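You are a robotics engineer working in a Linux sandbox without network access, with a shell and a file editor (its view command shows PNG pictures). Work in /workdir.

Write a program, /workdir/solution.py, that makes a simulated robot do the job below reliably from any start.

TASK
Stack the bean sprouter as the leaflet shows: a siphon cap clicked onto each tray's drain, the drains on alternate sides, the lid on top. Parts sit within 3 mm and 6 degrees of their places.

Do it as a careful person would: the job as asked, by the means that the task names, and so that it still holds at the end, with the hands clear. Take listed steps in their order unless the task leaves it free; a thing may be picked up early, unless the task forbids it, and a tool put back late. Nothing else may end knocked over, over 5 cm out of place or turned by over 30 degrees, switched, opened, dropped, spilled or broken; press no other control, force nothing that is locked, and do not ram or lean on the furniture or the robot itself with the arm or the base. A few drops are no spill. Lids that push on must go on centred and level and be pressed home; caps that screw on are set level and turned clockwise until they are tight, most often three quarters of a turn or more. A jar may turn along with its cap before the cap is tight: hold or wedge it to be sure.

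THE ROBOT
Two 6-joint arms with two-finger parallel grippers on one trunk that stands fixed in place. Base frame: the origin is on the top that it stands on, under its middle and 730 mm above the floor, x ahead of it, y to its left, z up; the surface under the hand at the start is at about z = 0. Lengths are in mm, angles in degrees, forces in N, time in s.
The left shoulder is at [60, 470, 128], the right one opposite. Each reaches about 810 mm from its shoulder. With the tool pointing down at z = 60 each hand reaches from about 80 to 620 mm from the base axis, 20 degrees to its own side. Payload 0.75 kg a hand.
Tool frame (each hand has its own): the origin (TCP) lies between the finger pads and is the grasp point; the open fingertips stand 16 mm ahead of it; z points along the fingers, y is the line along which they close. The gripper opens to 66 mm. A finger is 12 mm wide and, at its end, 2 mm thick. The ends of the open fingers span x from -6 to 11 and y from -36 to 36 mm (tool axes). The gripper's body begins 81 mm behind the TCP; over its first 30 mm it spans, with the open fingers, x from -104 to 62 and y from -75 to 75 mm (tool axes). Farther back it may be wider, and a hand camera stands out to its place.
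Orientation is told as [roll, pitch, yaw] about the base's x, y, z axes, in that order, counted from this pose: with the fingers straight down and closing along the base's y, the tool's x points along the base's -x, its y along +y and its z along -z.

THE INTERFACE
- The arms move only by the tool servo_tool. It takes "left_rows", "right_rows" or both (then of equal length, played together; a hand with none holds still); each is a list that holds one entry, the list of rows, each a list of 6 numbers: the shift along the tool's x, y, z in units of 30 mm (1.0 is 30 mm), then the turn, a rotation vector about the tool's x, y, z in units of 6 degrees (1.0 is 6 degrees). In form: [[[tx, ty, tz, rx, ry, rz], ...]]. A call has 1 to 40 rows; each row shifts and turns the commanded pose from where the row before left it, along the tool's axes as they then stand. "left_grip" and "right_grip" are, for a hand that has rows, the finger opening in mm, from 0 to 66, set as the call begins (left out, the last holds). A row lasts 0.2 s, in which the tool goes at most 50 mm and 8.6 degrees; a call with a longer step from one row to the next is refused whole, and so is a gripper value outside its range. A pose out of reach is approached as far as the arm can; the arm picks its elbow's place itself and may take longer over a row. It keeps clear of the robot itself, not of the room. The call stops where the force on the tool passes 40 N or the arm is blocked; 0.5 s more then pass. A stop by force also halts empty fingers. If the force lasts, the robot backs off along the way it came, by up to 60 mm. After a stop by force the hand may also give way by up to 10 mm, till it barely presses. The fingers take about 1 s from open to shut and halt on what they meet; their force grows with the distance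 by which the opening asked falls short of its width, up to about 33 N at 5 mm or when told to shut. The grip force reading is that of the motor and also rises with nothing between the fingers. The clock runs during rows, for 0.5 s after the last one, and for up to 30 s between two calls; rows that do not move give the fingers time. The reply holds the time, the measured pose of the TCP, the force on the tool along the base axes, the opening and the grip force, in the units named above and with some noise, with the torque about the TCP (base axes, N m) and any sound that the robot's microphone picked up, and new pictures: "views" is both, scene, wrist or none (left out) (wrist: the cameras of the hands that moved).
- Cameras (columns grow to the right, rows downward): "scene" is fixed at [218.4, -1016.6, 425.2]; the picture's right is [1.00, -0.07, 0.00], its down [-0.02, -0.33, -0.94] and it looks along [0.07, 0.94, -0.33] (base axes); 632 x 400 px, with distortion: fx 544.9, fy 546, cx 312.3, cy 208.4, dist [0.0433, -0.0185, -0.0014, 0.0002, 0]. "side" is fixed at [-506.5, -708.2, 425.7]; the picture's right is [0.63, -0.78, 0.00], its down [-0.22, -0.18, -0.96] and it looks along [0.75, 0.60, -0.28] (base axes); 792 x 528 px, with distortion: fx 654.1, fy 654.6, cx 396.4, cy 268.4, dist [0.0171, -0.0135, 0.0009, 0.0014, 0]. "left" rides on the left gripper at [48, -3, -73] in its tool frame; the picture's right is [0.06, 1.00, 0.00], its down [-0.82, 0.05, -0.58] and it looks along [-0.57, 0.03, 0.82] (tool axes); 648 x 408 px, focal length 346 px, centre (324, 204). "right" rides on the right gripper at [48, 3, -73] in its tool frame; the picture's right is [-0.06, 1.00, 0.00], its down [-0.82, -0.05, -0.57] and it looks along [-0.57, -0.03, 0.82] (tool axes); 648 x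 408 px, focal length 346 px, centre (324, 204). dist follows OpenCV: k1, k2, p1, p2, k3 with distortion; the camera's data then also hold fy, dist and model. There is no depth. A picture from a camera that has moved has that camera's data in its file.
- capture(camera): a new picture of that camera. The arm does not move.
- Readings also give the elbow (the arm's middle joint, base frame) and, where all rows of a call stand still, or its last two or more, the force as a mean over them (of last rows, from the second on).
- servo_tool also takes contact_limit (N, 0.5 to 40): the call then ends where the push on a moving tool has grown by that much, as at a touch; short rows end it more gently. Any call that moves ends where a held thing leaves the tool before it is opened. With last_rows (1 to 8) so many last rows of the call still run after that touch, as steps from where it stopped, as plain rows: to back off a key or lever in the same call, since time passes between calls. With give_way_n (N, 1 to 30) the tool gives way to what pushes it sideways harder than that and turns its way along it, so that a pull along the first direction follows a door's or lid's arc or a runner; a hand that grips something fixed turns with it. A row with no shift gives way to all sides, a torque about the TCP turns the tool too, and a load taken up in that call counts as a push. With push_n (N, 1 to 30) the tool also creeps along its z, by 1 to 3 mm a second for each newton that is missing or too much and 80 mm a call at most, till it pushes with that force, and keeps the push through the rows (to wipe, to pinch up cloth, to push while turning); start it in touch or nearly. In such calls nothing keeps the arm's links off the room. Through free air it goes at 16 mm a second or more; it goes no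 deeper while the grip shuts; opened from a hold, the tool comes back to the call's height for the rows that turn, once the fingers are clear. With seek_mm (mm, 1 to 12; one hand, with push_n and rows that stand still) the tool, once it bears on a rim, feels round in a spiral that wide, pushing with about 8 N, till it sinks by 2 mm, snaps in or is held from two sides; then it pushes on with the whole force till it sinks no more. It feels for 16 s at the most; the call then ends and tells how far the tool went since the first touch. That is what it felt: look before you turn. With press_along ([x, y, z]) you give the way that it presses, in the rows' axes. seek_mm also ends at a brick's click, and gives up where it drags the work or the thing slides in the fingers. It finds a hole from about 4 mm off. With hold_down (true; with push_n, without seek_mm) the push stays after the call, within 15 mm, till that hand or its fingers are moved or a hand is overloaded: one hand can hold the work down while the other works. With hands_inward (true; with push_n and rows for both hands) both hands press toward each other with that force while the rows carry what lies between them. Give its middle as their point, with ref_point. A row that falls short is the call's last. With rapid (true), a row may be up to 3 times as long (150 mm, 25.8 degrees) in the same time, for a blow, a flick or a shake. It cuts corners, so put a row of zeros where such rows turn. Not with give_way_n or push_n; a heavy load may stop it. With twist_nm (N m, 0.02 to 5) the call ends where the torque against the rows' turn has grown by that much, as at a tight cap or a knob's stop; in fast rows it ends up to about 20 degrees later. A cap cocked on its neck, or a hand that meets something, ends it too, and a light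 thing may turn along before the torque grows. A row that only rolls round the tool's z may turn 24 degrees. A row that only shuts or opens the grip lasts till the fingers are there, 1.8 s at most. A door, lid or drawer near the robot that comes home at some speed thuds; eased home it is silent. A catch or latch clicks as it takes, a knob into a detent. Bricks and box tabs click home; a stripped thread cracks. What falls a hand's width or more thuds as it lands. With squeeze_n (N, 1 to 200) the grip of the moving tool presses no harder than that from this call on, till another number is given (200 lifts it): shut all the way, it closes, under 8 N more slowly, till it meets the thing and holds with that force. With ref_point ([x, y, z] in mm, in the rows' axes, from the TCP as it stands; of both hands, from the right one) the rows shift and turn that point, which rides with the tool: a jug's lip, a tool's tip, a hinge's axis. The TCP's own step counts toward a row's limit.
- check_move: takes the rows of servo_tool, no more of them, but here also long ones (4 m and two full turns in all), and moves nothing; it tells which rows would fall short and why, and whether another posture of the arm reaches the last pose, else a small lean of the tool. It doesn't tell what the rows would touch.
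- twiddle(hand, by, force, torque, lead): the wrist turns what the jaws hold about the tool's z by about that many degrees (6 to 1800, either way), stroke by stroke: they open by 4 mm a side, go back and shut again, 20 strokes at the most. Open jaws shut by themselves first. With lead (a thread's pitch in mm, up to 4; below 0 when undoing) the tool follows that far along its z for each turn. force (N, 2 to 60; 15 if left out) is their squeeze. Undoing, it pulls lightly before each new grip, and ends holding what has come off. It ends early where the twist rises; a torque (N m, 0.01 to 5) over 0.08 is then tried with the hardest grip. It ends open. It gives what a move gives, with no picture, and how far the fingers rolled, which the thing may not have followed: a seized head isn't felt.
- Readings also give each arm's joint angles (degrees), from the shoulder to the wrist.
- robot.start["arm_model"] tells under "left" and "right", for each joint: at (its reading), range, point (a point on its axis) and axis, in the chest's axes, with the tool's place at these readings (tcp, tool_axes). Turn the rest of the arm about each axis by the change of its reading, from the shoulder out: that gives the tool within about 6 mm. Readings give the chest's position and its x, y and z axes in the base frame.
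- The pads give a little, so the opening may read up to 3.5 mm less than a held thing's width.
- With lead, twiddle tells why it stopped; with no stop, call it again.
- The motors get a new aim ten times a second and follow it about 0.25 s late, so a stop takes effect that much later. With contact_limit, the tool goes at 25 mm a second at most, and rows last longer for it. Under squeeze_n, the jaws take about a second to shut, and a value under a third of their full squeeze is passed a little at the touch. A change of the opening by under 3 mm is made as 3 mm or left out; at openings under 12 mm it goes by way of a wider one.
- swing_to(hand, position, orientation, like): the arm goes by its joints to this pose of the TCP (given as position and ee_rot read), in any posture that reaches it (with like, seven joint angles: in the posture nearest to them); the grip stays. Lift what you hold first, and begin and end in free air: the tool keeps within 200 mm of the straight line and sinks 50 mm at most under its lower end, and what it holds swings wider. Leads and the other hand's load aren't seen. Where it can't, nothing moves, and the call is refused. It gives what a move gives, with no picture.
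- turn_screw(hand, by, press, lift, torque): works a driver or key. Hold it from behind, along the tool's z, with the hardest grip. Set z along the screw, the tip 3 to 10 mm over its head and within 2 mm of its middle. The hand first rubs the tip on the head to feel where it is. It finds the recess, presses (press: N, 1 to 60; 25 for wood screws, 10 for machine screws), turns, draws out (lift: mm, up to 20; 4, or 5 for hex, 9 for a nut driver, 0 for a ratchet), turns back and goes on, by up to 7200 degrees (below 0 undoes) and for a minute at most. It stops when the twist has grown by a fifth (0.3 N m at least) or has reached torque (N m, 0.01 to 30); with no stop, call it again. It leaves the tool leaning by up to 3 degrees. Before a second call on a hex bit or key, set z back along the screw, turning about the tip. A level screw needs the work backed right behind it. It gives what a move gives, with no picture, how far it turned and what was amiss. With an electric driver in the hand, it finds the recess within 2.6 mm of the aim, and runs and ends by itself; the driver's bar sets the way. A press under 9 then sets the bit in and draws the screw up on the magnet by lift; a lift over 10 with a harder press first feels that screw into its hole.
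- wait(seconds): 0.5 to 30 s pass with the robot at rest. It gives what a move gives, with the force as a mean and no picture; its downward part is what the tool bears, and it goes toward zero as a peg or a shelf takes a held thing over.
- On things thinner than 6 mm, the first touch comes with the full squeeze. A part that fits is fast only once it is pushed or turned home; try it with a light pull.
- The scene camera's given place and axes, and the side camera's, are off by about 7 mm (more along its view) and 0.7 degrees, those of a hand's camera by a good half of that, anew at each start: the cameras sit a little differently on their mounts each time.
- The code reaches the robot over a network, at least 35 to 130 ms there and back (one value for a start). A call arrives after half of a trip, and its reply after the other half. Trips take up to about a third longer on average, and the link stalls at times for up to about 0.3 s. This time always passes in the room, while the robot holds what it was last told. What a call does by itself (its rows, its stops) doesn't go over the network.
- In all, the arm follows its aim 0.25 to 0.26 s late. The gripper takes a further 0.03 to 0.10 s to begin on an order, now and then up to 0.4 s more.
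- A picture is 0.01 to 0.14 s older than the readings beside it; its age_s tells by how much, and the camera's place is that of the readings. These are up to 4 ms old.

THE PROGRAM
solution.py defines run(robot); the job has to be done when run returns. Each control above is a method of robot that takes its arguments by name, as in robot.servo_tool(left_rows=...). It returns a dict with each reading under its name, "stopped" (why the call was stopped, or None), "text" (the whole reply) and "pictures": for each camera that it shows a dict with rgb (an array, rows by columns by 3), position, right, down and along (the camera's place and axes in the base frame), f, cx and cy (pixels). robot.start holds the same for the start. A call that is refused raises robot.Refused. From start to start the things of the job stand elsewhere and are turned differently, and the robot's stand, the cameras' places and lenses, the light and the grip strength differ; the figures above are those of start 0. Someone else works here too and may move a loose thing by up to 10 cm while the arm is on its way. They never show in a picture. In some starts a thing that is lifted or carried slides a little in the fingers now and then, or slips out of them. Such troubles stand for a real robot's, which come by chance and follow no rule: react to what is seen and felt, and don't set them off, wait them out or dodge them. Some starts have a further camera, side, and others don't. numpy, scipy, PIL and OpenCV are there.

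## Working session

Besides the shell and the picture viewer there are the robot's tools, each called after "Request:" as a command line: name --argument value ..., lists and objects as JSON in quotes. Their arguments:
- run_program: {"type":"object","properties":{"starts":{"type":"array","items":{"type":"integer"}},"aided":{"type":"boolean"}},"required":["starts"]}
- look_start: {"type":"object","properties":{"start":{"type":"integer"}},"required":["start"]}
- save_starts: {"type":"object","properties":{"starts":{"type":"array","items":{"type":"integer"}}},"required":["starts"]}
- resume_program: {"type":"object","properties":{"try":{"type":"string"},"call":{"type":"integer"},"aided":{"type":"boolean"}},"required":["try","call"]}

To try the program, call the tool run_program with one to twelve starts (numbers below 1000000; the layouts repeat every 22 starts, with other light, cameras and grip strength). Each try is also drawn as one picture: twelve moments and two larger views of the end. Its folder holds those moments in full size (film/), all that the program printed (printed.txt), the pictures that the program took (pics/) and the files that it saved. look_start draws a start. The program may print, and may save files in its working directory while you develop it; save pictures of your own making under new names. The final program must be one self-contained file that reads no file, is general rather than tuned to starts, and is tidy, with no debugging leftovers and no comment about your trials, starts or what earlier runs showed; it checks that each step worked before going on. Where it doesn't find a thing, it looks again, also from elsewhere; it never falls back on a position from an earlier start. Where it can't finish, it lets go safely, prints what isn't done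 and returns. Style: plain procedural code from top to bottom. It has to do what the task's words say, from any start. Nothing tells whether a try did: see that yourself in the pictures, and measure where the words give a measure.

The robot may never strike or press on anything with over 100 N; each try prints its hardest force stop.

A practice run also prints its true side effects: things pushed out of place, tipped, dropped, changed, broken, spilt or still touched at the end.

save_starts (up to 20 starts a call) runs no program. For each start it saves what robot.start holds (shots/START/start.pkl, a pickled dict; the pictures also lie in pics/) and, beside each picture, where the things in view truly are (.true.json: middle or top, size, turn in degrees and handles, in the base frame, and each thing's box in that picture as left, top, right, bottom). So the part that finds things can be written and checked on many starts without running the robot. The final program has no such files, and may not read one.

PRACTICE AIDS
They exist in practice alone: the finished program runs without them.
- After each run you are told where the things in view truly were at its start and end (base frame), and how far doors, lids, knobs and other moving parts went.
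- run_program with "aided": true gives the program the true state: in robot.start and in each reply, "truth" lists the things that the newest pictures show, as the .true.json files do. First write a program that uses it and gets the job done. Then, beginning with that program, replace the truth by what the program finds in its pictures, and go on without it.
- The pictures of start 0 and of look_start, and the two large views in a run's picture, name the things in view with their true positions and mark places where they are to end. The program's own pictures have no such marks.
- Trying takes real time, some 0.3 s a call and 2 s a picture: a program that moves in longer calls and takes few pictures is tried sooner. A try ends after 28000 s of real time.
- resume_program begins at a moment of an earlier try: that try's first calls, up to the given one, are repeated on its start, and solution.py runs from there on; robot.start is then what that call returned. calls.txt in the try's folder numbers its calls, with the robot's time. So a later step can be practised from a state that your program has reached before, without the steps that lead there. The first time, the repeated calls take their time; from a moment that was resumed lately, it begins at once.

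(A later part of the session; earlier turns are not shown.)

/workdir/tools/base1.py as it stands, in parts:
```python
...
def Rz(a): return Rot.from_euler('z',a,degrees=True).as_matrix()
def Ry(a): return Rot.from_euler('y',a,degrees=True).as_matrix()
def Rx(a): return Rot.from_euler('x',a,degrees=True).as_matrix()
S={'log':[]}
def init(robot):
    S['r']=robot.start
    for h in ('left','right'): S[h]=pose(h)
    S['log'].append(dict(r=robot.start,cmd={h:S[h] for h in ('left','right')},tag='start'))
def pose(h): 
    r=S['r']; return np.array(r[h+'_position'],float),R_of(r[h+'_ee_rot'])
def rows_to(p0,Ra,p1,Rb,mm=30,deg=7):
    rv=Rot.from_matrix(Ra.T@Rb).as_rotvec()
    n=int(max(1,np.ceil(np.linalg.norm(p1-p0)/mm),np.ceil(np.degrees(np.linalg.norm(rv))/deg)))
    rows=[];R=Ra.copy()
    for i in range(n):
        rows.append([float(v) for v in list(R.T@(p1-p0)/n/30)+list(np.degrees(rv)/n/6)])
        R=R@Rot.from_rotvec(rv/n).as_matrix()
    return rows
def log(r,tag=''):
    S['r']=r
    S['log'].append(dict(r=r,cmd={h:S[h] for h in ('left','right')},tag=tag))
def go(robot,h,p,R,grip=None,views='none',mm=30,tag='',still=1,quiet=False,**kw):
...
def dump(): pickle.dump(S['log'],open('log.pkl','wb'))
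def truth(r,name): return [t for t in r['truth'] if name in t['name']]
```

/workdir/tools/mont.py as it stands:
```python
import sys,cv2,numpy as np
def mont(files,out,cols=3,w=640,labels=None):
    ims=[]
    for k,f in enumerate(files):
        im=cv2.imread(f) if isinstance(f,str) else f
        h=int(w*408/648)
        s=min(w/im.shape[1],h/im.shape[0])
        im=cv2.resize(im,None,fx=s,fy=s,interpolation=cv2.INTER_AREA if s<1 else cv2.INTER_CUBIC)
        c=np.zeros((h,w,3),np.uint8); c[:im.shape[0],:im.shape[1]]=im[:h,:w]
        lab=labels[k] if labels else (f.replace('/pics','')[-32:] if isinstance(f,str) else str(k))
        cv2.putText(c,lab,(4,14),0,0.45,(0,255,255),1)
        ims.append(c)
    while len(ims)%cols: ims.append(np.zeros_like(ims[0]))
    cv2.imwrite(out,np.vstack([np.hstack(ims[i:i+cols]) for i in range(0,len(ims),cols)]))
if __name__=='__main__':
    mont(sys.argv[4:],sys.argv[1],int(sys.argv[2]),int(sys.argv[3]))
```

Request:
run_program --starts '[0]' --aided true

```text
start 0: the program ran to its end; ended at 75 s after 34 calls; force stops 0; side effects: none; picture: runs/005_start0/film.png
truly, at the start (base frame, mm): sprouter drip dish middle [234.0, 12.0, 23.0], turned -96.0 degrees; green sprouting tray middle [270.0, 222.0, 23.0], turned 108.0 degrees; yellow sprouting tray middle [278.0, 425.0, 23.0], turned 146.0 degrees; orange sprouting tray middle [323.0, -176.0, 23.0], turned 4.0 degrees; vented sprouter lid middle [461.0, -394.0, 15.0], turned -126.0 degrees; siphon cap middle [161.0, -363.0, 9.0], turned 109.0 degrees; siphon cap middle [156.0, -197.0, 9.0], turned -35.0 degrees; siphon cap middle [143.0, -295.0, 9.0], turned 27.0 degrees; peg rack middle [278.0, -278.0, 9.0], turned -90.0 degrees; leaflet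 middle [525.0, -16.0, 133.0], turned -92.0 degrees
truly, at the end (base frame, mm): sprouter drip dish middle [234.0, 12.0, 23.0], turned -96.0 degrees; green sprouting tray middle [277.0, 222.0, 23.0], turned 106.0 degrees; yellow sprouting tray middle [278.0, 425.0, 23.0], turned 146.0 degrees; orange sprouting tray middle [323.0, -176.0, 23.0], turned 4.0 degrees; vented sprouter lid middle [410.0, -391.0, 15.0], turned -130.0 degrees; siphon cap middle [161.0, -363.0, 9.0], turned 109.0 degrees; siphon cap middle [156.0, -197.0, 9.0], turned -35.0 degrees; siphon cap middle [172.0, -241.0, 9.0], turned 139.0 degrees; leaflet middle [525.0, -16.0, 133.0], turned -92.0 degrees; peg rack middle [278.0, -278.0, 9.0], turned -90.0 degrees
4] [ 0.2 -0.7  0.4] F [-6.3, -9.2, -2.9] w 65.5 None cap
12 r [ 250. -330.  200.] [0. 0. 0.] err [-2.   0.  -0.3] [ 0.6 -0.2 -0.1] F [-8.4, -4.6, -7.4] w 65.5 None 
13 l [219.1 205.5 130. ] [  0.   0. -72.] err [-1.   3.5  1.1] [-0.1 -0.1  0.6] F [-4.7, 9.3, -1.9] w 40.0 None 
14 l [219.1 205.5  80. ] [  0.   0. -72.] err [ 0.3 -0.4  4.4] [-0.9 -0.7  0.5] F [1.0, 0.0, 6.4] w 40.0 None 
15 l [219.1 205.5  42. ] [  0.   0. -72.] err [ 1.2 -1.   5.1] [-0.9 -0.7  0.5] F [1.5, -2.1, 5.8] w 40.0 None 
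16 l [219.1 205.5  42. ] [  0.   0. -72.] err [ 0.8 -0.9  4.4] [-0.8 -0.6  0.1] F [-0.2, 0.0, 6.6] w 2.3 None shut
17 l [219.1 205.5 200. ] [  0.   0. -72.] err [-1.1  0.9 -7.3] [ 1.1  0.6 -0.1] F [-0.4, -1.8, -9.6] w 2.3 None 
19 r [200.   0. 150.] [ -0. -55.  70.] err [ 3.4 -4.8  1.1] [-0.  -0.4 -0.7] F [-2.4, -12.9, 2.1] w 65.5 None under
20 r [220.  70. 120.] [ -0. -55.  70.] err [ 0.9 -3.6  1.6] [-0.1 -0.6 -0.2] F [-3.0, -12.3, 4.6] w 65.5 None under
21 r [220.  70. 160.] [ -0. -55.  70.] err [  0.1  -4.2 -19.9] [-2.   0.  -0.2] F [1.4, -1.5, -8.5] w 65.5 None under
23 r [ 250. -100.  200.] [0. 0. 0.] err [-2.4 -0.7  3.3] [ 0.  -0.4  0.2] F [-7.6, -13.5, -7.7] w 65.5 None 
24 l [219.1 205.5  44. ] [  0.   0. -72.] err [ 2.3 -0.9  8.1] [-1.  -0.8  0. ] F [0.7, 0.4, 13.3] w 2.3 None 
25 l [219.1 205.5  44. ] [  0.   0. -72.] err [ 2.3 -0.9  8.3] [-0.9 -0.7  0. ] F [-1.3, 1.9, -0.8] w 40.3 None 
26 l [219.1 205.5 200. ] [  0.   0. -72.] err [-0.5  1.5 -6.1] [0.8 0.4 0. ] F [1.6, -0.5, -7.0] w 40.3 None 
27 r [ 461. -394.  120.] [ 0.  0. 54.] err [-2.4  1.3 -0.4] [ 0.7  0.5 -0.1] F [-14.0, -1.3, -2.9] w 65.5 None 
28 r [ 461. -394.   70.] [ 0.  0. 54.] err [2.1 1.3 3.1] [ 0.8 -0.4 -0.2] F [3.0, 1.1, 7.0] w 65.5 None 
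29 r [ 461. -394.   33.] [ 0.  0. 54.] err [2.2 1.5 4.1] [ 0.8 -0.5 -0.3] F [4.0, 0.2, 5.6] w 65.5 None 
30 r [ 461. -394.   33.] [ 0.  0. 54.] err [1.7 1.5 2. ] [ 0.7 -0.3 -0.3] F [4.6, 0.6, 6.6] w 15.0 None shut
31 r [ 401. -394.  200.] [ 0.  0. 54.] err [  7.6   0.  -34.2] [ 0.4  1.7 -0.3] F [3.4, 1.0, 2.1] w 0.0 stopped in row 11 (right hand): the held thing left the tool; the commanded pose is now the measured one 
32 r [250. -20. 220.] [ 0.  0. 54.] err [ 11.9  -1.1 -30.6] [-0.2  1.  -0.3] F [-9.4, -21.2, -7.9] w 0.0 None 
33 l [210. 150. 160.] [  0. -55. -70.] err [-1.1  0.2 -2.5] [ 0.5 -0.1 -0.6] F [3.3, -6.4, 3.2] w 40.3 None under
34 l [210. 120. 190.] [  0. -55. -70.] err [ 0.2  4.6 -2.7] [0.3 0.1 0.3] F [-3.8, 9.0, -2.9] w 40.3 None under
```

```bash
cd /workdir; ls runs; ls runs/*/ | tail -12
```

```text
002_start1
004_start0
005_start0
pics
printed.txt
solution.py

runs/005_start0/:
calls.txt
film
film.png
log.pkl
pics
printed.txt
solution.py
```

```bash
cd /workdir; head -12 runs/005_start0/printed.txt; ls runs/005_start0/pics/*.png | sed 's/.*\///' | tr '\n' ' '; python3 tools/mont.py tmp/a.png 3 648 $(ls runs/005_start0/pics/*.png | grep -v 000_ | head -9)
```

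```text
1 l [250. 400. 200.] [0. 0. 0.] err [ 1.  -0.4  0.2] [-0.5 -0.2  0.1] F [8.7, -4.9, 3.7] w 66.0 None 
2 r [ 250. -330.  200.] [ 0. 20.  0.] err [ 0.7  1.3 -2.9] [0.  0.4 0. ] F [11.7, 7.4, 4.5] w 66.0 None open66
3 r [ 250. -330.  200.] [ 0. 20.  0.] err [ 0.7  0.5 -3. ] [-0.   0.5  0.1] F [6.8, 4.9, 1.0] w 45.0 None open45
4 r [ 250. -330.  200.] [ 0. 20.  0.] err [ 0.5  0.6 -2.9] [0.1 0.5 0.1] F [6.3, 4.5, -0.3] w 25.0 None open25
5 r [ 250. -330.  200.] [ 0. 20.  0.] err [ 0.3  0.6 -2.9] [0.1 0.5 0.1] F [6.1, 3.8, -0.2] w 10.0 None open10
6 r [ 250. -330.  200.] [ 0. 20.  0.] err [ 0.1  0.8 -2.8] [0.2 0.5 0. ] F [6.3, 5.0, 0.3] w 0.0 None open0
7 r [ 200. -330.  150.] [ 0. 20.  0.] err [2.2 1.6 0.2] [ 0.3 -0.  -0.1] F [10.5, 6.0, 3.2] w 65.5 None 
8 r [ 143. -295.   69.] [ 0.  0. 27.] err [1.2 2.1 0.5] [ 0.3 -0.1 -0.1] F [5.5, 8.0, 0.8] w 65.5 None cap
9 r [ 177.4 -277.5   55. ] [ 0. 40. 27.] err [-0.5 -0.7  0.9] [ 0.3 -0.5  0.1] F [-8.0, -9.1, 0.4] w 65.5 None cap
10 r [ 116.6 -308.4   72.4] [  0. -25.  27.] err [0.8 2.1 0.7] [ 0.2 -0.4 -0.2] F [1.4, 12.5, -0.6] w 65.5 None cap
11 r [ 143. -295.   69.] [  0.   0. -40.] err [-0.3 -1.4  0.4] [ 0.2 -0.7  0.4] F [-6.3, -9.2, -2.9] w 65.5 None cap
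12 r [ 250. -330.  200.] [0. 0. 0.] err [-2.   0.  -0.3] [ 0.6 -0.2 -0.1] F [-8.4, -4.6, -7.4] w 65.5 None 
000_left.png 000_right.png 000_scene.png 000_side.png 002_right.png 004_right.png 005_right.png 006_right.png 008_right.png 010_right.png 012_right.png 013_right.png 014_right.png 017_left.png 018_left.png 020_left.png 021_left.png 022_left.png 022_scene.png 023_side.png 024_right.png 025_right.png 026_right.png 026_scene.png 027_side.png 034_right.png 035_right.png 036_right.png 038_right.png 041_right.png 041_scene.png 042_left.png 043_left.png 
```

View /workdir/tmp/a.png

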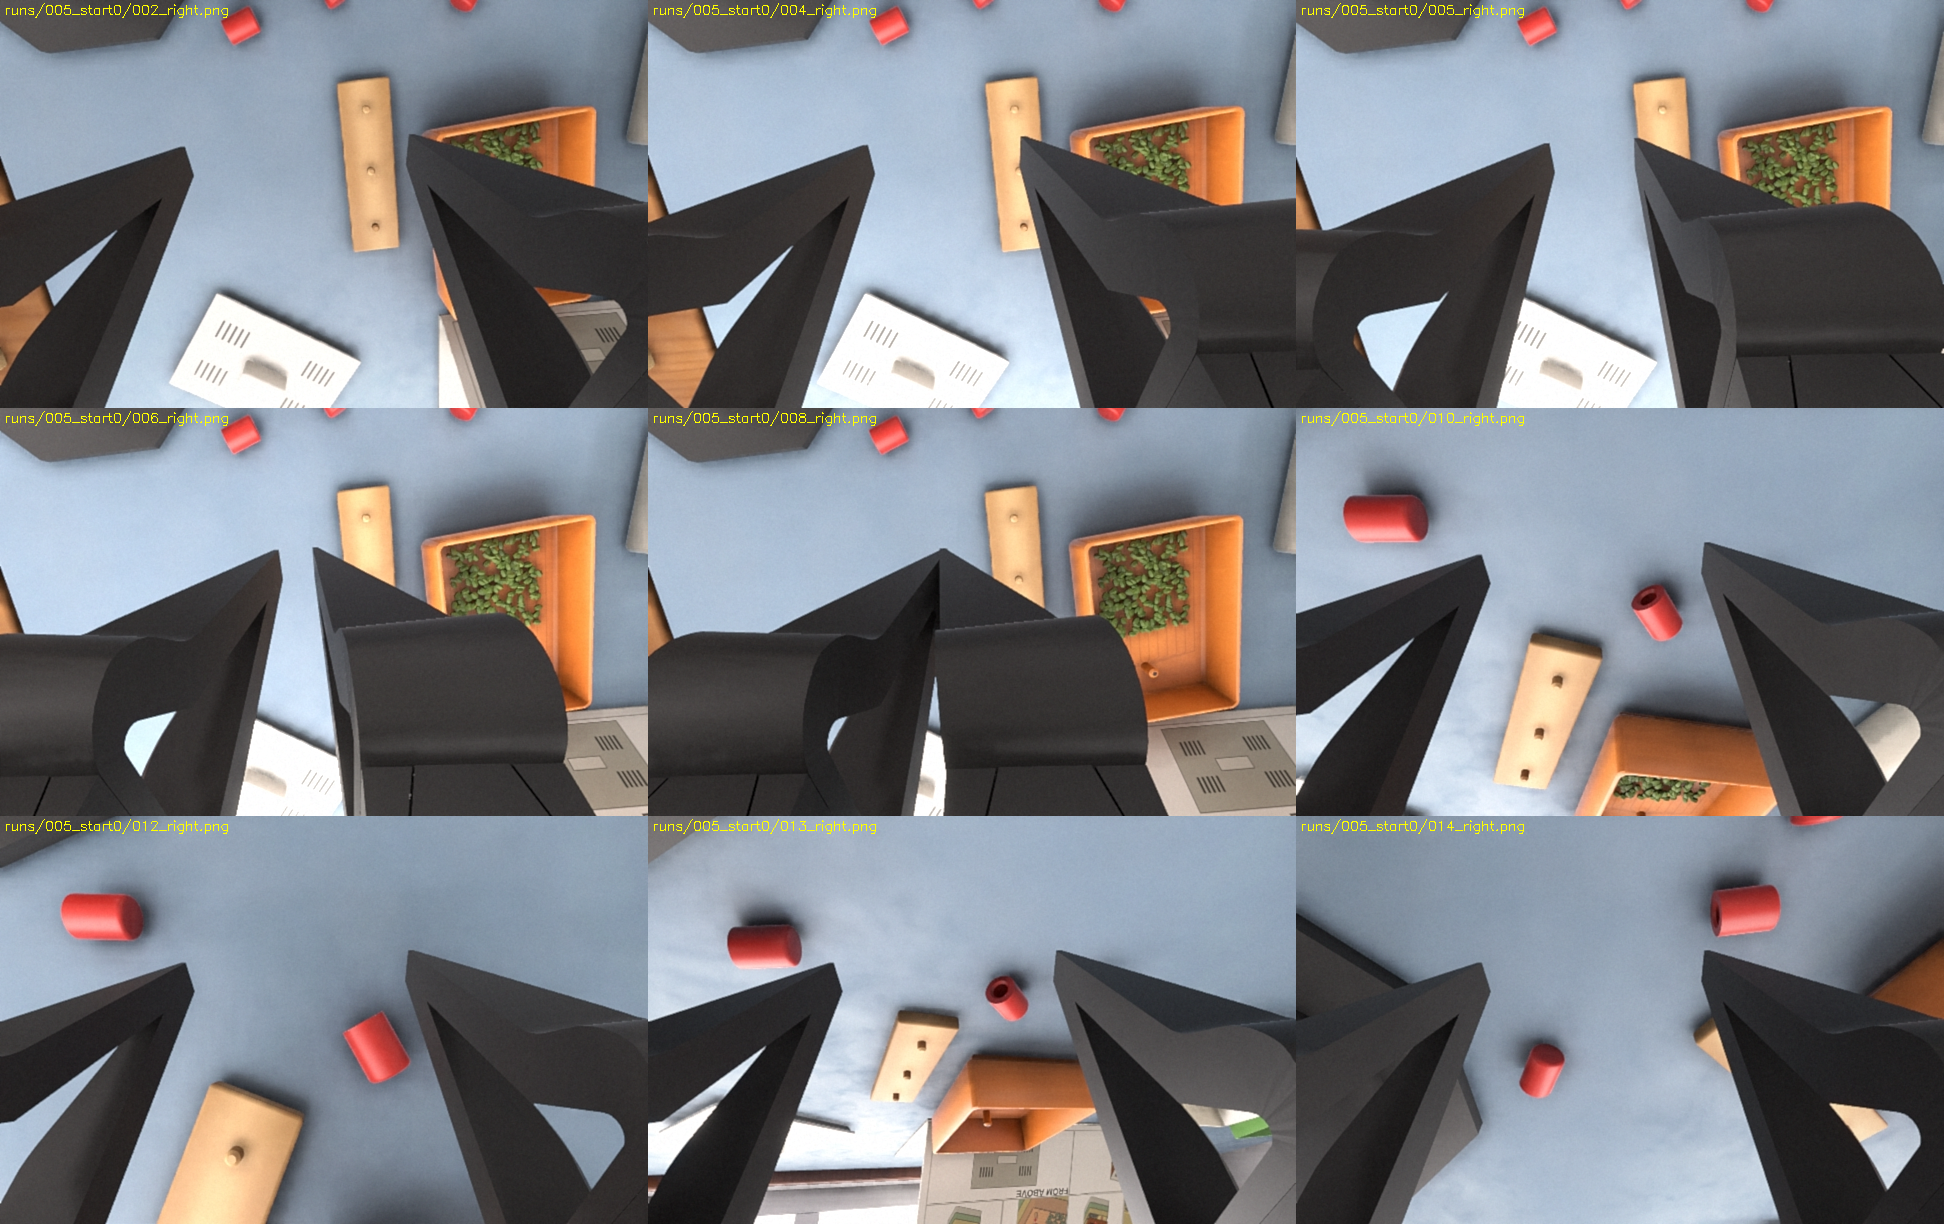

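```bash
cd /workdir; python3 tools/mont.py tmp/a.png 3 648 runs/005_start0/pics/{018_left,020_left,021_left,022_left,024_right,025_right,026_right,036_right,038_right}.png; python3 - <<'E'
import cv2,numpy as np
a=cv2.imread('runs/005_start0/pics/026_scene.png'); b=cv2.imread('runs/005_start0/pics/027_side.png')
a=cv2.resize(a,None,fx=1.5,fy=1.5,interpolation=cv2.INTER_CUBIC); b=cv2.resize(b[:400,:632],None,fx=1.5,fy=1.5,interpolation=cv2.INTER_CUBIC)
cv2.imwrite('tmp/b.png',np.hstack([a,b]))
E
```

```text
(no output)
```

View /workdir/tmp/a.png

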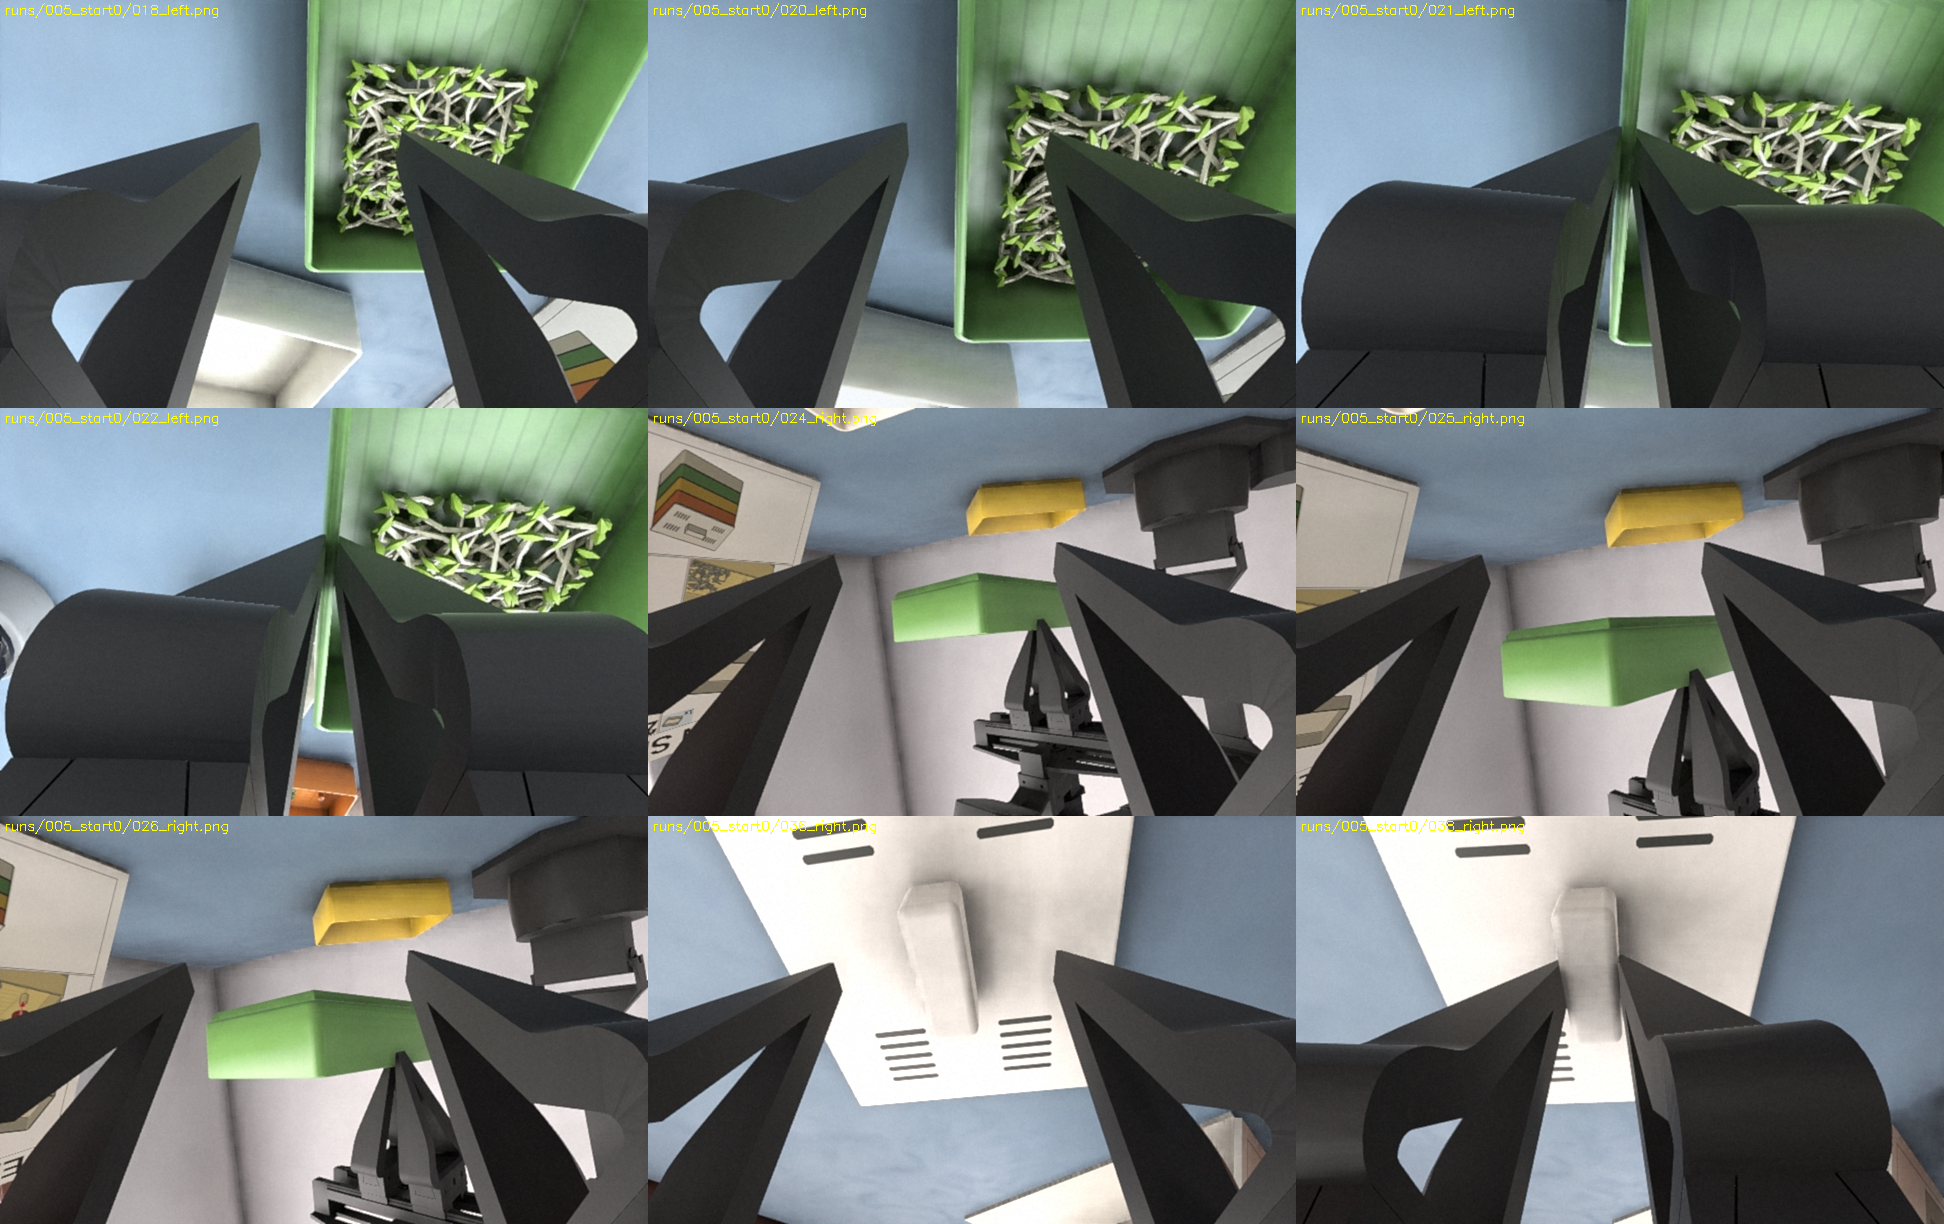

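View /workdir/tmp/b.png

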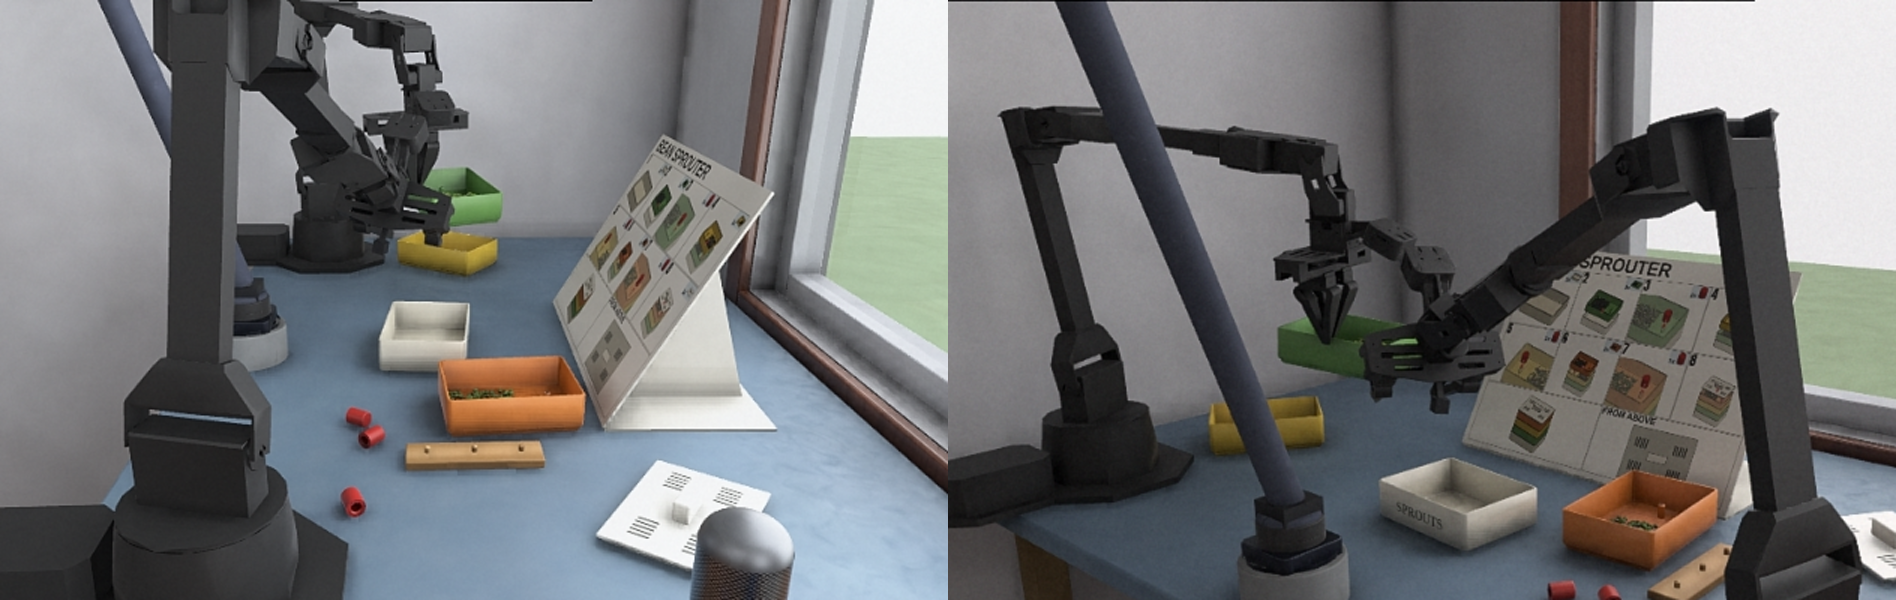

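```bash
cd /workdir; cat > tools/kin0.py <<'E'
import numpy as np,pickle
from scipy.spatial.transform import Rotation as Rot
R0=np.diag([-1.,1,-1])
def R_of(rpy): return Rot.from_euler('xyz',rpy,degrees=True).as_matrix()@R0
def poe(m,q,chest):
    p=np.array(m['tcp'],float); R=np.array(m['tool_axes']).T
    for j in range(6,-1,-1):
        a=np.array(m['axis'][j]); 
        if not a.any(): continue
        Q=Rot.from_rotvec(a/np.linalg.norm(a)*np.radians(q[j]-m['at'][j])).as_matrix(); o=np.array(m['point'][j])
        p=o+Q@(p-o); R=Q@R
    return p+chest,R
if __name__=='__main__':
    L=pickle.load(open('runs/005_start0/log.pkl','rb'))
    am=L[0]['r']['arm_model']
    for e in L[:34:2]:
        r=e['r']
        if 'left_position' not in r: print(r.keys()); continue
        for h in ('left','right'):
            p,R=poe(am[h],r[h+'_joint angles'],np.array([0,0,128]))
            print(h,(p-r[h+'_position']).round(1),np.degrees(Rot.from_matrix(R@R_of(r[h+'_ee_rot']).T).as_rotvec()).round(2),end=' ')
        print()
    for h in ('left','right'):
        m=am[h]; P=np.array(m['point']); print(np.linalg.norm(np.diff(np.vstack([P,m['tcp']]),axis=0),axis=1))
        d=P[3]-P[1]; print(np.degrees(np.arctan2(np.hypot(d[0],d[1]),d[2])),m['at'])
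    print(L[18]['r'].keys(), L[18]['r']['text'])
    print(L[31]['r']['text'])
    print([ (t['name'],t['centre'],t['yaw'],t['tilt'],t['foot_top_z']) for t in L[21]['r']['truth']])
    print([ (t['name'],t['centre'],t['yaw'],t['tilt'],t['foot_top_z']) for t in L[30]['r']['truth']])
E
python3 tools/kin0.py; python3 - <<'E'
import cv2,numpy as np
def z(f,x,y,w,h,s): return cv2.resize(cv2.imread(f)[y:y+h,x:x+w],None,fx=s,fy=s,interpolation=cv2.INTER_CUBIC)
a=z('runs/005_start0/pics/025_right.png',195,190,240,120,4)
b=z('runs/004_start0/pics/017_right.png',200,165,240,120,4)
c=z('runs/005_start0/pics/010_right.png',300,160,120,80,8)[:480]
d=z('runs/004_start0/pics/026_left.png',290,60,240,120,4)
cv2.imwrite('tmp/a.png',np.vstack([np.hstack([a,b]),np.hstack([c,d])]))
E
```

```text
left [ 0.2  0.3 -0.3] [ 0.12 -0.01  0.06] right [ 0.1 -0.2 -0.1] [-0.01  0.06  0.05] 
left [-0.3 -0.1  0.1] [-0.03  0.03 -0.01] right [-0.1 -0.  -0.3] [-0.02  0.06  0.06] 
left [-0.1  0.2  0.4] [-0.03 -0.07  0.09] right [0.4 0.2 0.1] [ 0.06 -0.08 -0.12] 
left [-0.1  0.2  0. ] [ 0.    0.02 -0.01] right [ 0.  -0.4  0.1] [-0.08  0.01 -0.07] 
left [-0.  -0.1  0.2] [-0.03 -0.07 -0.01] right [-0.1 -0.2 -0.1] [-0.06 -0.04  0.05] 
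left [ 0.2 -0.2  0.2] [-0.03 -0.07 -0.01] right [0.1 0.1 0.1] [ 0.01 -0.08 -0.04] 
left [ 0.   0.2 -0.1] [ 0.07 -0.07 -0.01] right [ 0.2 -0.1  0.1] [-0.06 -0.08  0.02] 
left [-0.   0.3 -0.2] [ 0.06  0.12 -0.  ] right [ 0.5 -0.3  0.1] [-0.06  0.02  0.02] 
left [ 0.1  0.3 -0.2] [ 0.03 -0.05 -0.07] right [-0.   0.   0.1] [-0.   -0.06  0.02] 
dict_keys(['stopped', 'text', 'taken', 'truth', 'pictures'])
left [ 0.2 -0.  -0.1] [ 0.07 -0.06  0.04] right [0.5 0.1 0.5] [ 0.03 -0.09 -0.05] 
dict_keys(['stopped', 'text', 'taken', 'truth', 'pictures'])
left [-0.1  0.2 -0. ] [ 0.11  0.03 -0.07] right [ 0.1 -0.2  0.1] [ 0.04  0.07 -0.04] 
left [-0.2  0.2 -0.2] [ 0.04  0.04 -0.06] right [-0.1 -0.  -0.5] [-0.06  0.07  0.06] 
left [-0.1  0.3 -0.1] [-0.03 -0.06  0.04] right [-0.3 -0.1 -0.2] [-0.03  0.07  0.01] 
left [0.1 0.4 0.1] [0.05 0.05 0.04] right [0.2 0.  0.3] [ 0.01 -0.07 -0.02] 
left [-0.   0.4 -0.2] [ 0.05  0.05 -0.06] right [-0.3 -0.1  0.1] [-0.02 -0.04  0.03] 
[ 48.           0.         305.87973127 199.96762238 100.05748348
 104.71165169  95.00973634]
31.78753821987586 [52.54, 20.56, 0.0, 63.39, 0.03, 96.88, 52.45]
[ 48.           0.         305.91185005 199.95622021 100.0099995
 104.70864339  95.00784178]
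19.81468956915963 [50.38, 8.59, 0.0, 80.49, 0.02, 91.67, 50.3]
dict_keys(['stopped', 'text', 'taken', 'truth', 'pictures']) taken
clock: 67.8
left_position: [218.4, 206.3, 196.7]
left_ee_rot: [0.0, 0.5, -72.1]
left_contact_force: [-0.3, 3.4, -3.1]
left_wrist_torque: [-0.32, -0.1, -0.06]
left_grip_width: 40.3
left_grip_force: 0.0
left_joint angles: [59.0, -9.0, 0.0, 106.1, -0.1, 83.4, -13.1]
left_elbow: [66.0, 459.8, 433.9]
right_position: [408.6, -394.0, 165.8]
right_ee_rot: [1.6, 0.7, 53.7]
right_contact_force: [3.4, 1.0, 2.1]
right_wrist_torque: [-0.12, 0.2, 0.01]
right_grip_width: 0.0
right_grip_force: 25.4
right_joint angles: [11.9, 1.8, 0.0, 99.9, 0.7, 80.0, -42.0]
right_elbow: [127.0, -456.0, 426.1]
right joints allow a turn about the tool's z of: [210.0, -130.0]
chest position: [-0.0, -0.2, 127.9]
chest axes: [[1.0, 0.0, 0.0], [0.0, 1.0, 0.0], [0.0, 0.0, 1.0]]
stopped in row 11 (right hand): the held thing left the tool; the commanded pose is now the measured one
[('sprouter drip dish', [234.0, 12.0, 23.0], -96.0, 0, [0.0, 45.0]), ('green sprouting tray', [275.0, 227.0, 166.0], 107.0, 5, [135.0, 197.0]), ('yellow sprouting tray', [278.0, 425.0, 23.0], 146.0, 0, [0.0, 46.0]), ('orange sprouting tray', [323.0, -176.0, 23.0], 4.0, 0, [0.0, 46.0]), ('vented sprouter lid', [461.0, -394.0, 15.0], -126.0, 0, [0.0, 30.0]), ('siphon cap', [161.0, -363.0, 9.0], 109.0, 90, [0.0, 18.0]), ('siphon cap', [156.0, -197.0, 9.0], -35.0, 90, [0.0, 18.0]), ('siphon cap', [172.0, -241.0, 9.0], 139.0, 90, [-4.0, 21.0]), ('leaflet', [525.0, -16.0, 133.0], -92.0, 0, [0.0, 265.0]), ('peg rack', [278.0, -278.0, 9.0], -90.0, 0, [0.0, 17.0])]
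[('sprouter drip dish', [234.0, 12.0, 23.0], -96.0, 0, [0.0, 45.0]), ('green sprouting tray', [277.0, 222.0, 23.0], 106.0, 0, [0.0, 46.0]), ('yellow sprouting tray', [278.0, 425.0, 23.0], 146.0, 0, [0.0, 46.0]), ('orange sprouting tray', [323.0, -176.0, 23.0], 4.0, 0, [0.0, 46.0]), ('vented sprouter lid', [460.0, -394.0, 15.0], -131.0, 0, [0.0, 30.0]), ('siphon cap', [161.0, -363.0, 9.0], 109.0, 90, [0.0, 18.0]), ('siphon cap', [156.0, -197.0, 9.0], -35.0, 90, [0.0, 18.0]), ('siphon cap', [172.0, -241.0, 9.0], 139.0, 90, [-4.0, 21.0]), ('peg rack', [278.0, -278.0, 9.0], -90.0, 0, [0.0, 17.0]), ('red plug', [245.0, -670.0, 8.0], -90.0, 90, [0.0, 15.0]), ('leaflet', [525.0, -16.0, 133.0], -92.0, 0, [0.0, 265.0])]
```

View /workdir/tmp/a.png

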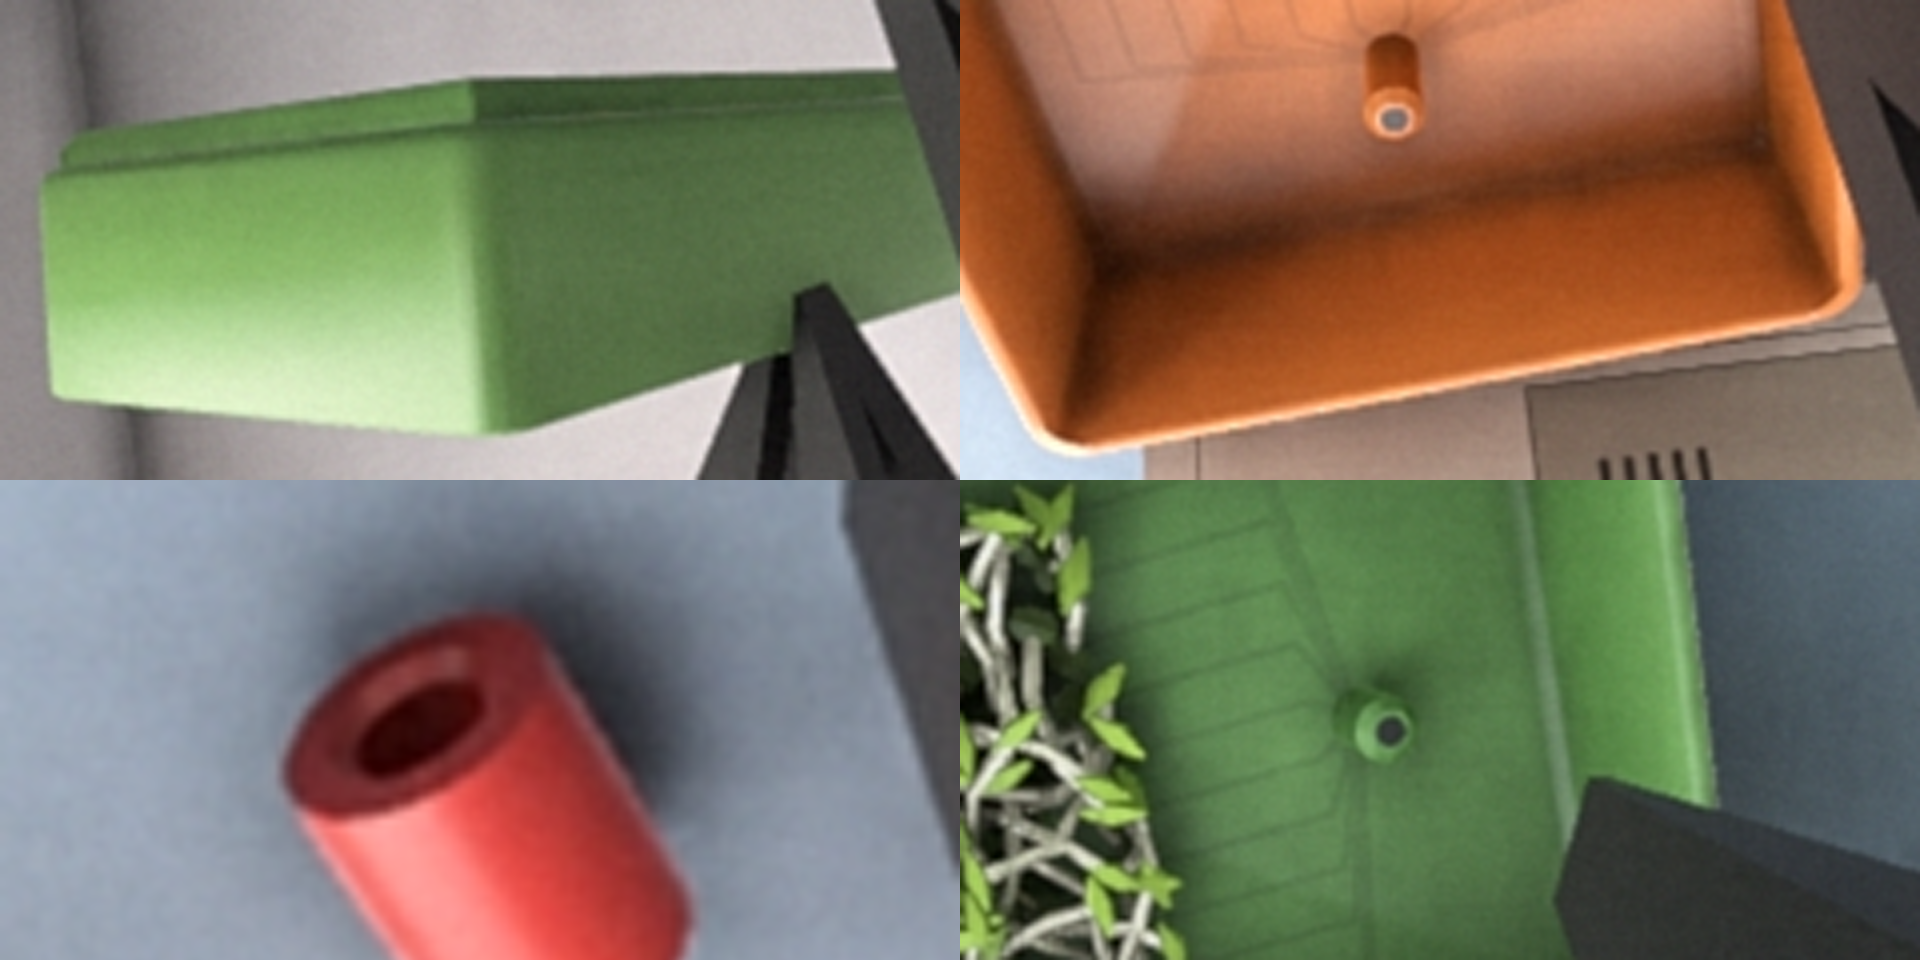

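```bash
cd /workdir; cat > tools/kin1.py <<'E'
SIDE={'left':-1,'right':1}
TOOLC=Ry(-90)@R0
def fk(h,q):
    Ra=Rz(q[0]); sh=np.array([60,-470*SIDE[h],128.])
    el=sh+Ra@Ry(q[1])@np.array([59.55,0,300])
    Rf=Ra@Ry(q[1]+q[2]-90); w=el+Rf[:,0]*300
    Rt=Rf@Rx(q[3])@Ry(q[4])@Rx(q[5])
    return w+Rt[:,0]*199.7,Rt@TOOLC
def ik(h,p,R,flip=False):
    d=p-R[:,2]*199.7-np.array([60,-470*SIDE[h],128.])
    q0=np.degrees(np.arctan2(d[1],d[0])); r=np.hypot(d[0],d[1]); D=np.hypot(r,d[2]); a=np.hypot(59.55,300)
    if D>=a+300-0.01: return None
    q1=np.degrees(np.arctan2(r,d[2])-np.arccos((a*a+D*D-300**2)/(2*a*D))-np.arctan2(59.55,300))
    q2=180-np.degrees(np.arccos((a*a+300**2-D*D)/(2*a*300))-np.arctan2(59.55,300))
    M=(Rz(q0)@Ry(q1+q2-90)).T@R@TOOLC.T
    s=-1 if flip else 1
    q4=s*np.degrees(np.arccos(np.clip(M[0,0],-1,1))); q3=np.degrees(np.arctan2(s*M[1,0],-s*M[2,0])); q5=np.degrees(np.arctan2(s*M[0,1],s*M[0,2]))
    return np.array([q0,q1,q2,q3,q4,q5])
def qread(r,h):
    q=r[h+'_joint angles']; s=SIDE[h]
    return np.array([s*q[0],q[1],q[3],s*q[4],q[5],s*q[6]])
E
cat tools/base1.py tools/kin1.py > tools/b2.py; python3 - <<'E'
import sys; sys.path.insert(0,'tools')
from b2 import *
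L=pickle.load(open('runs/005_start0/log.pkl','rb'))
for e in L[:34:4]:
    r=e['r']
    if 'left_position' not in r: continue
    for h in ('left','right'):
        p,R=fk(h,qread(r,h)); print((p-r[h+'_position']).round(1),(ik(h,np.array(r[h+'_position']),R_of(r[h+'_ee_rot']))-qread(r,h)).round(2),end=' ')
    print()
E
cp tools/b2.py solution.py; cat >> solution.py <<'E'
def goq(robot,h,q1,views='none',tag=''):
    p,R=S[h]; q0=ik(h,p,R); rows=[]
    n=int(max(2,np.ceil(np.abs(q1-q0).max()/4)))
    for i in range(1,n+1):
        p1,R1=fk(h,q0+(q1-q0)*i/n); rows+=rows_to(p,R,p1,R1,45,8); p,R=p1,R1
    rows+=[[0]*6]
    while rows:
        r=robot.servo_tool(views=views if len(rows)<=40 else 'none',**{h+'_rows':[rows[:40]]}); rows=rows[40:]
    S[h]=(p,R); log(r,tag)
    if r['stopped']: print(r['stopped']); S[h]=pose(h)
    return r
def run(robot):
  init(robot)
  try:
    rng=np.random.default_rng(int(robot.start['left_position'][0]*10))
    go(robot,'left',[200,470,250],R_of([0,0,0]),quiet=True)
    go(robot,'right',[200,-470,250],R_of([0,0,0]),quiet=True)
    for h,names,other in (('right',['orange','orange','green'],'left'),('left',['green','yellow','green','orange'],'right')):
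        k=0
        while k<26:
            t=truth(S['r'],names[k%len(names)])[0]; c=np.array(t['centre'])
            R=Rz(rng.uniform(-180,180))@Ry(rng.uniform(-10,40))@Rx(rng.uniform(-15,15))@R0
            along=R@np.array([-0.45,0,0.89]); cam=c-along*rng.uniform(210,340)+rng.normal(0,10,3)
            p=cam-R@[48,0,-73]; q=ik(h,p,R)
            if q is None or p[2]<130 or p[0]<130 or p[0]>380 or (p-R[:,2]*200)[0]<110: continue
            if abs(q[5])>150 or not 25<q[4]<120 or not 15<q[2]<160 or abs(q[3])>70: continue
            if (p+R@[-104,0,-100])[0]>440: continue
            goq(robot,h,q,'wrist','cal'); k+=1
        goq(robot,h,ik(h,np.array([200,-470*SIDE[h],250.]),R0))
  finally: dump()
E
```

```text
[ 0.1  0.2 -0.3] [-0.01 -0.07  0.05 -0.03 -0.11 -0.01] [-0.  -0.2 -0.1] [ 0.05 -0.02  0.   -0.07 -0.06  0.15] 
[-0.1  0.1  0.4] [-0.04  0.05  0.05  0.03 -0.07 -0.01] [0.3 0.3 0.2] [ 0.02 -0.03  0.06 -0.07  0.03 -0.04] 
[-0.1 -0.1  0.2] [ 0.01  0.03  0.01  0.03 -0.01 -0.06] [-0.2 -0.2 -0.1] [-0.07 -0.02 -0.01  0.04 -0.05  0.01] 
[-0.   0.2 -0.1] [ 0.02  0.02 -0.03 -0.07  0.01 -0.04] [ 0.1 -0.   0.1] [-0.04 -0.02  0.03  0.07 -0.02  0.03] 
[ 0.   0.3 -0.2] [ 0.01 -0.   -0.03 -0.08 -0.01 -0.06] [-0.1  0.1  0.1] [-0.04  0.    0.02  0.01 -0.02  0.03] 
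[ 0.1 -0.  -0.1] [ 0.04 -0.07  0.05 -0.09 -0.06  0.04] [0.5 0.  0.3] [ 0.02  0.    0.06 -0.19 -0.08  0.28] 
[-0.1  0.2  0. ] [ 0.03 -0.05  0.06 -0.06 -0.17 -0.06] [-0.  -0.2  0.1] [ 0.06  0.02 -0.02 -0.12 -0.03  0.07] 
[-0.1  0.3 -0.1] [ 0.02  0.06 -0.09 -0.04  0.03  0.01] [-0.5 -0.1 -0.3] [-0.02 -0.01 -0.04  0.05 -0.06  0.02] 
[-0.1  0.4 -0.1] [-0.03  0.   -0.03  0.01 -0.08 -0.15] [-0.4 -0.2  0.1] [-0.05  0.03 -0.02  0.03 -0.06  0.03] 
```

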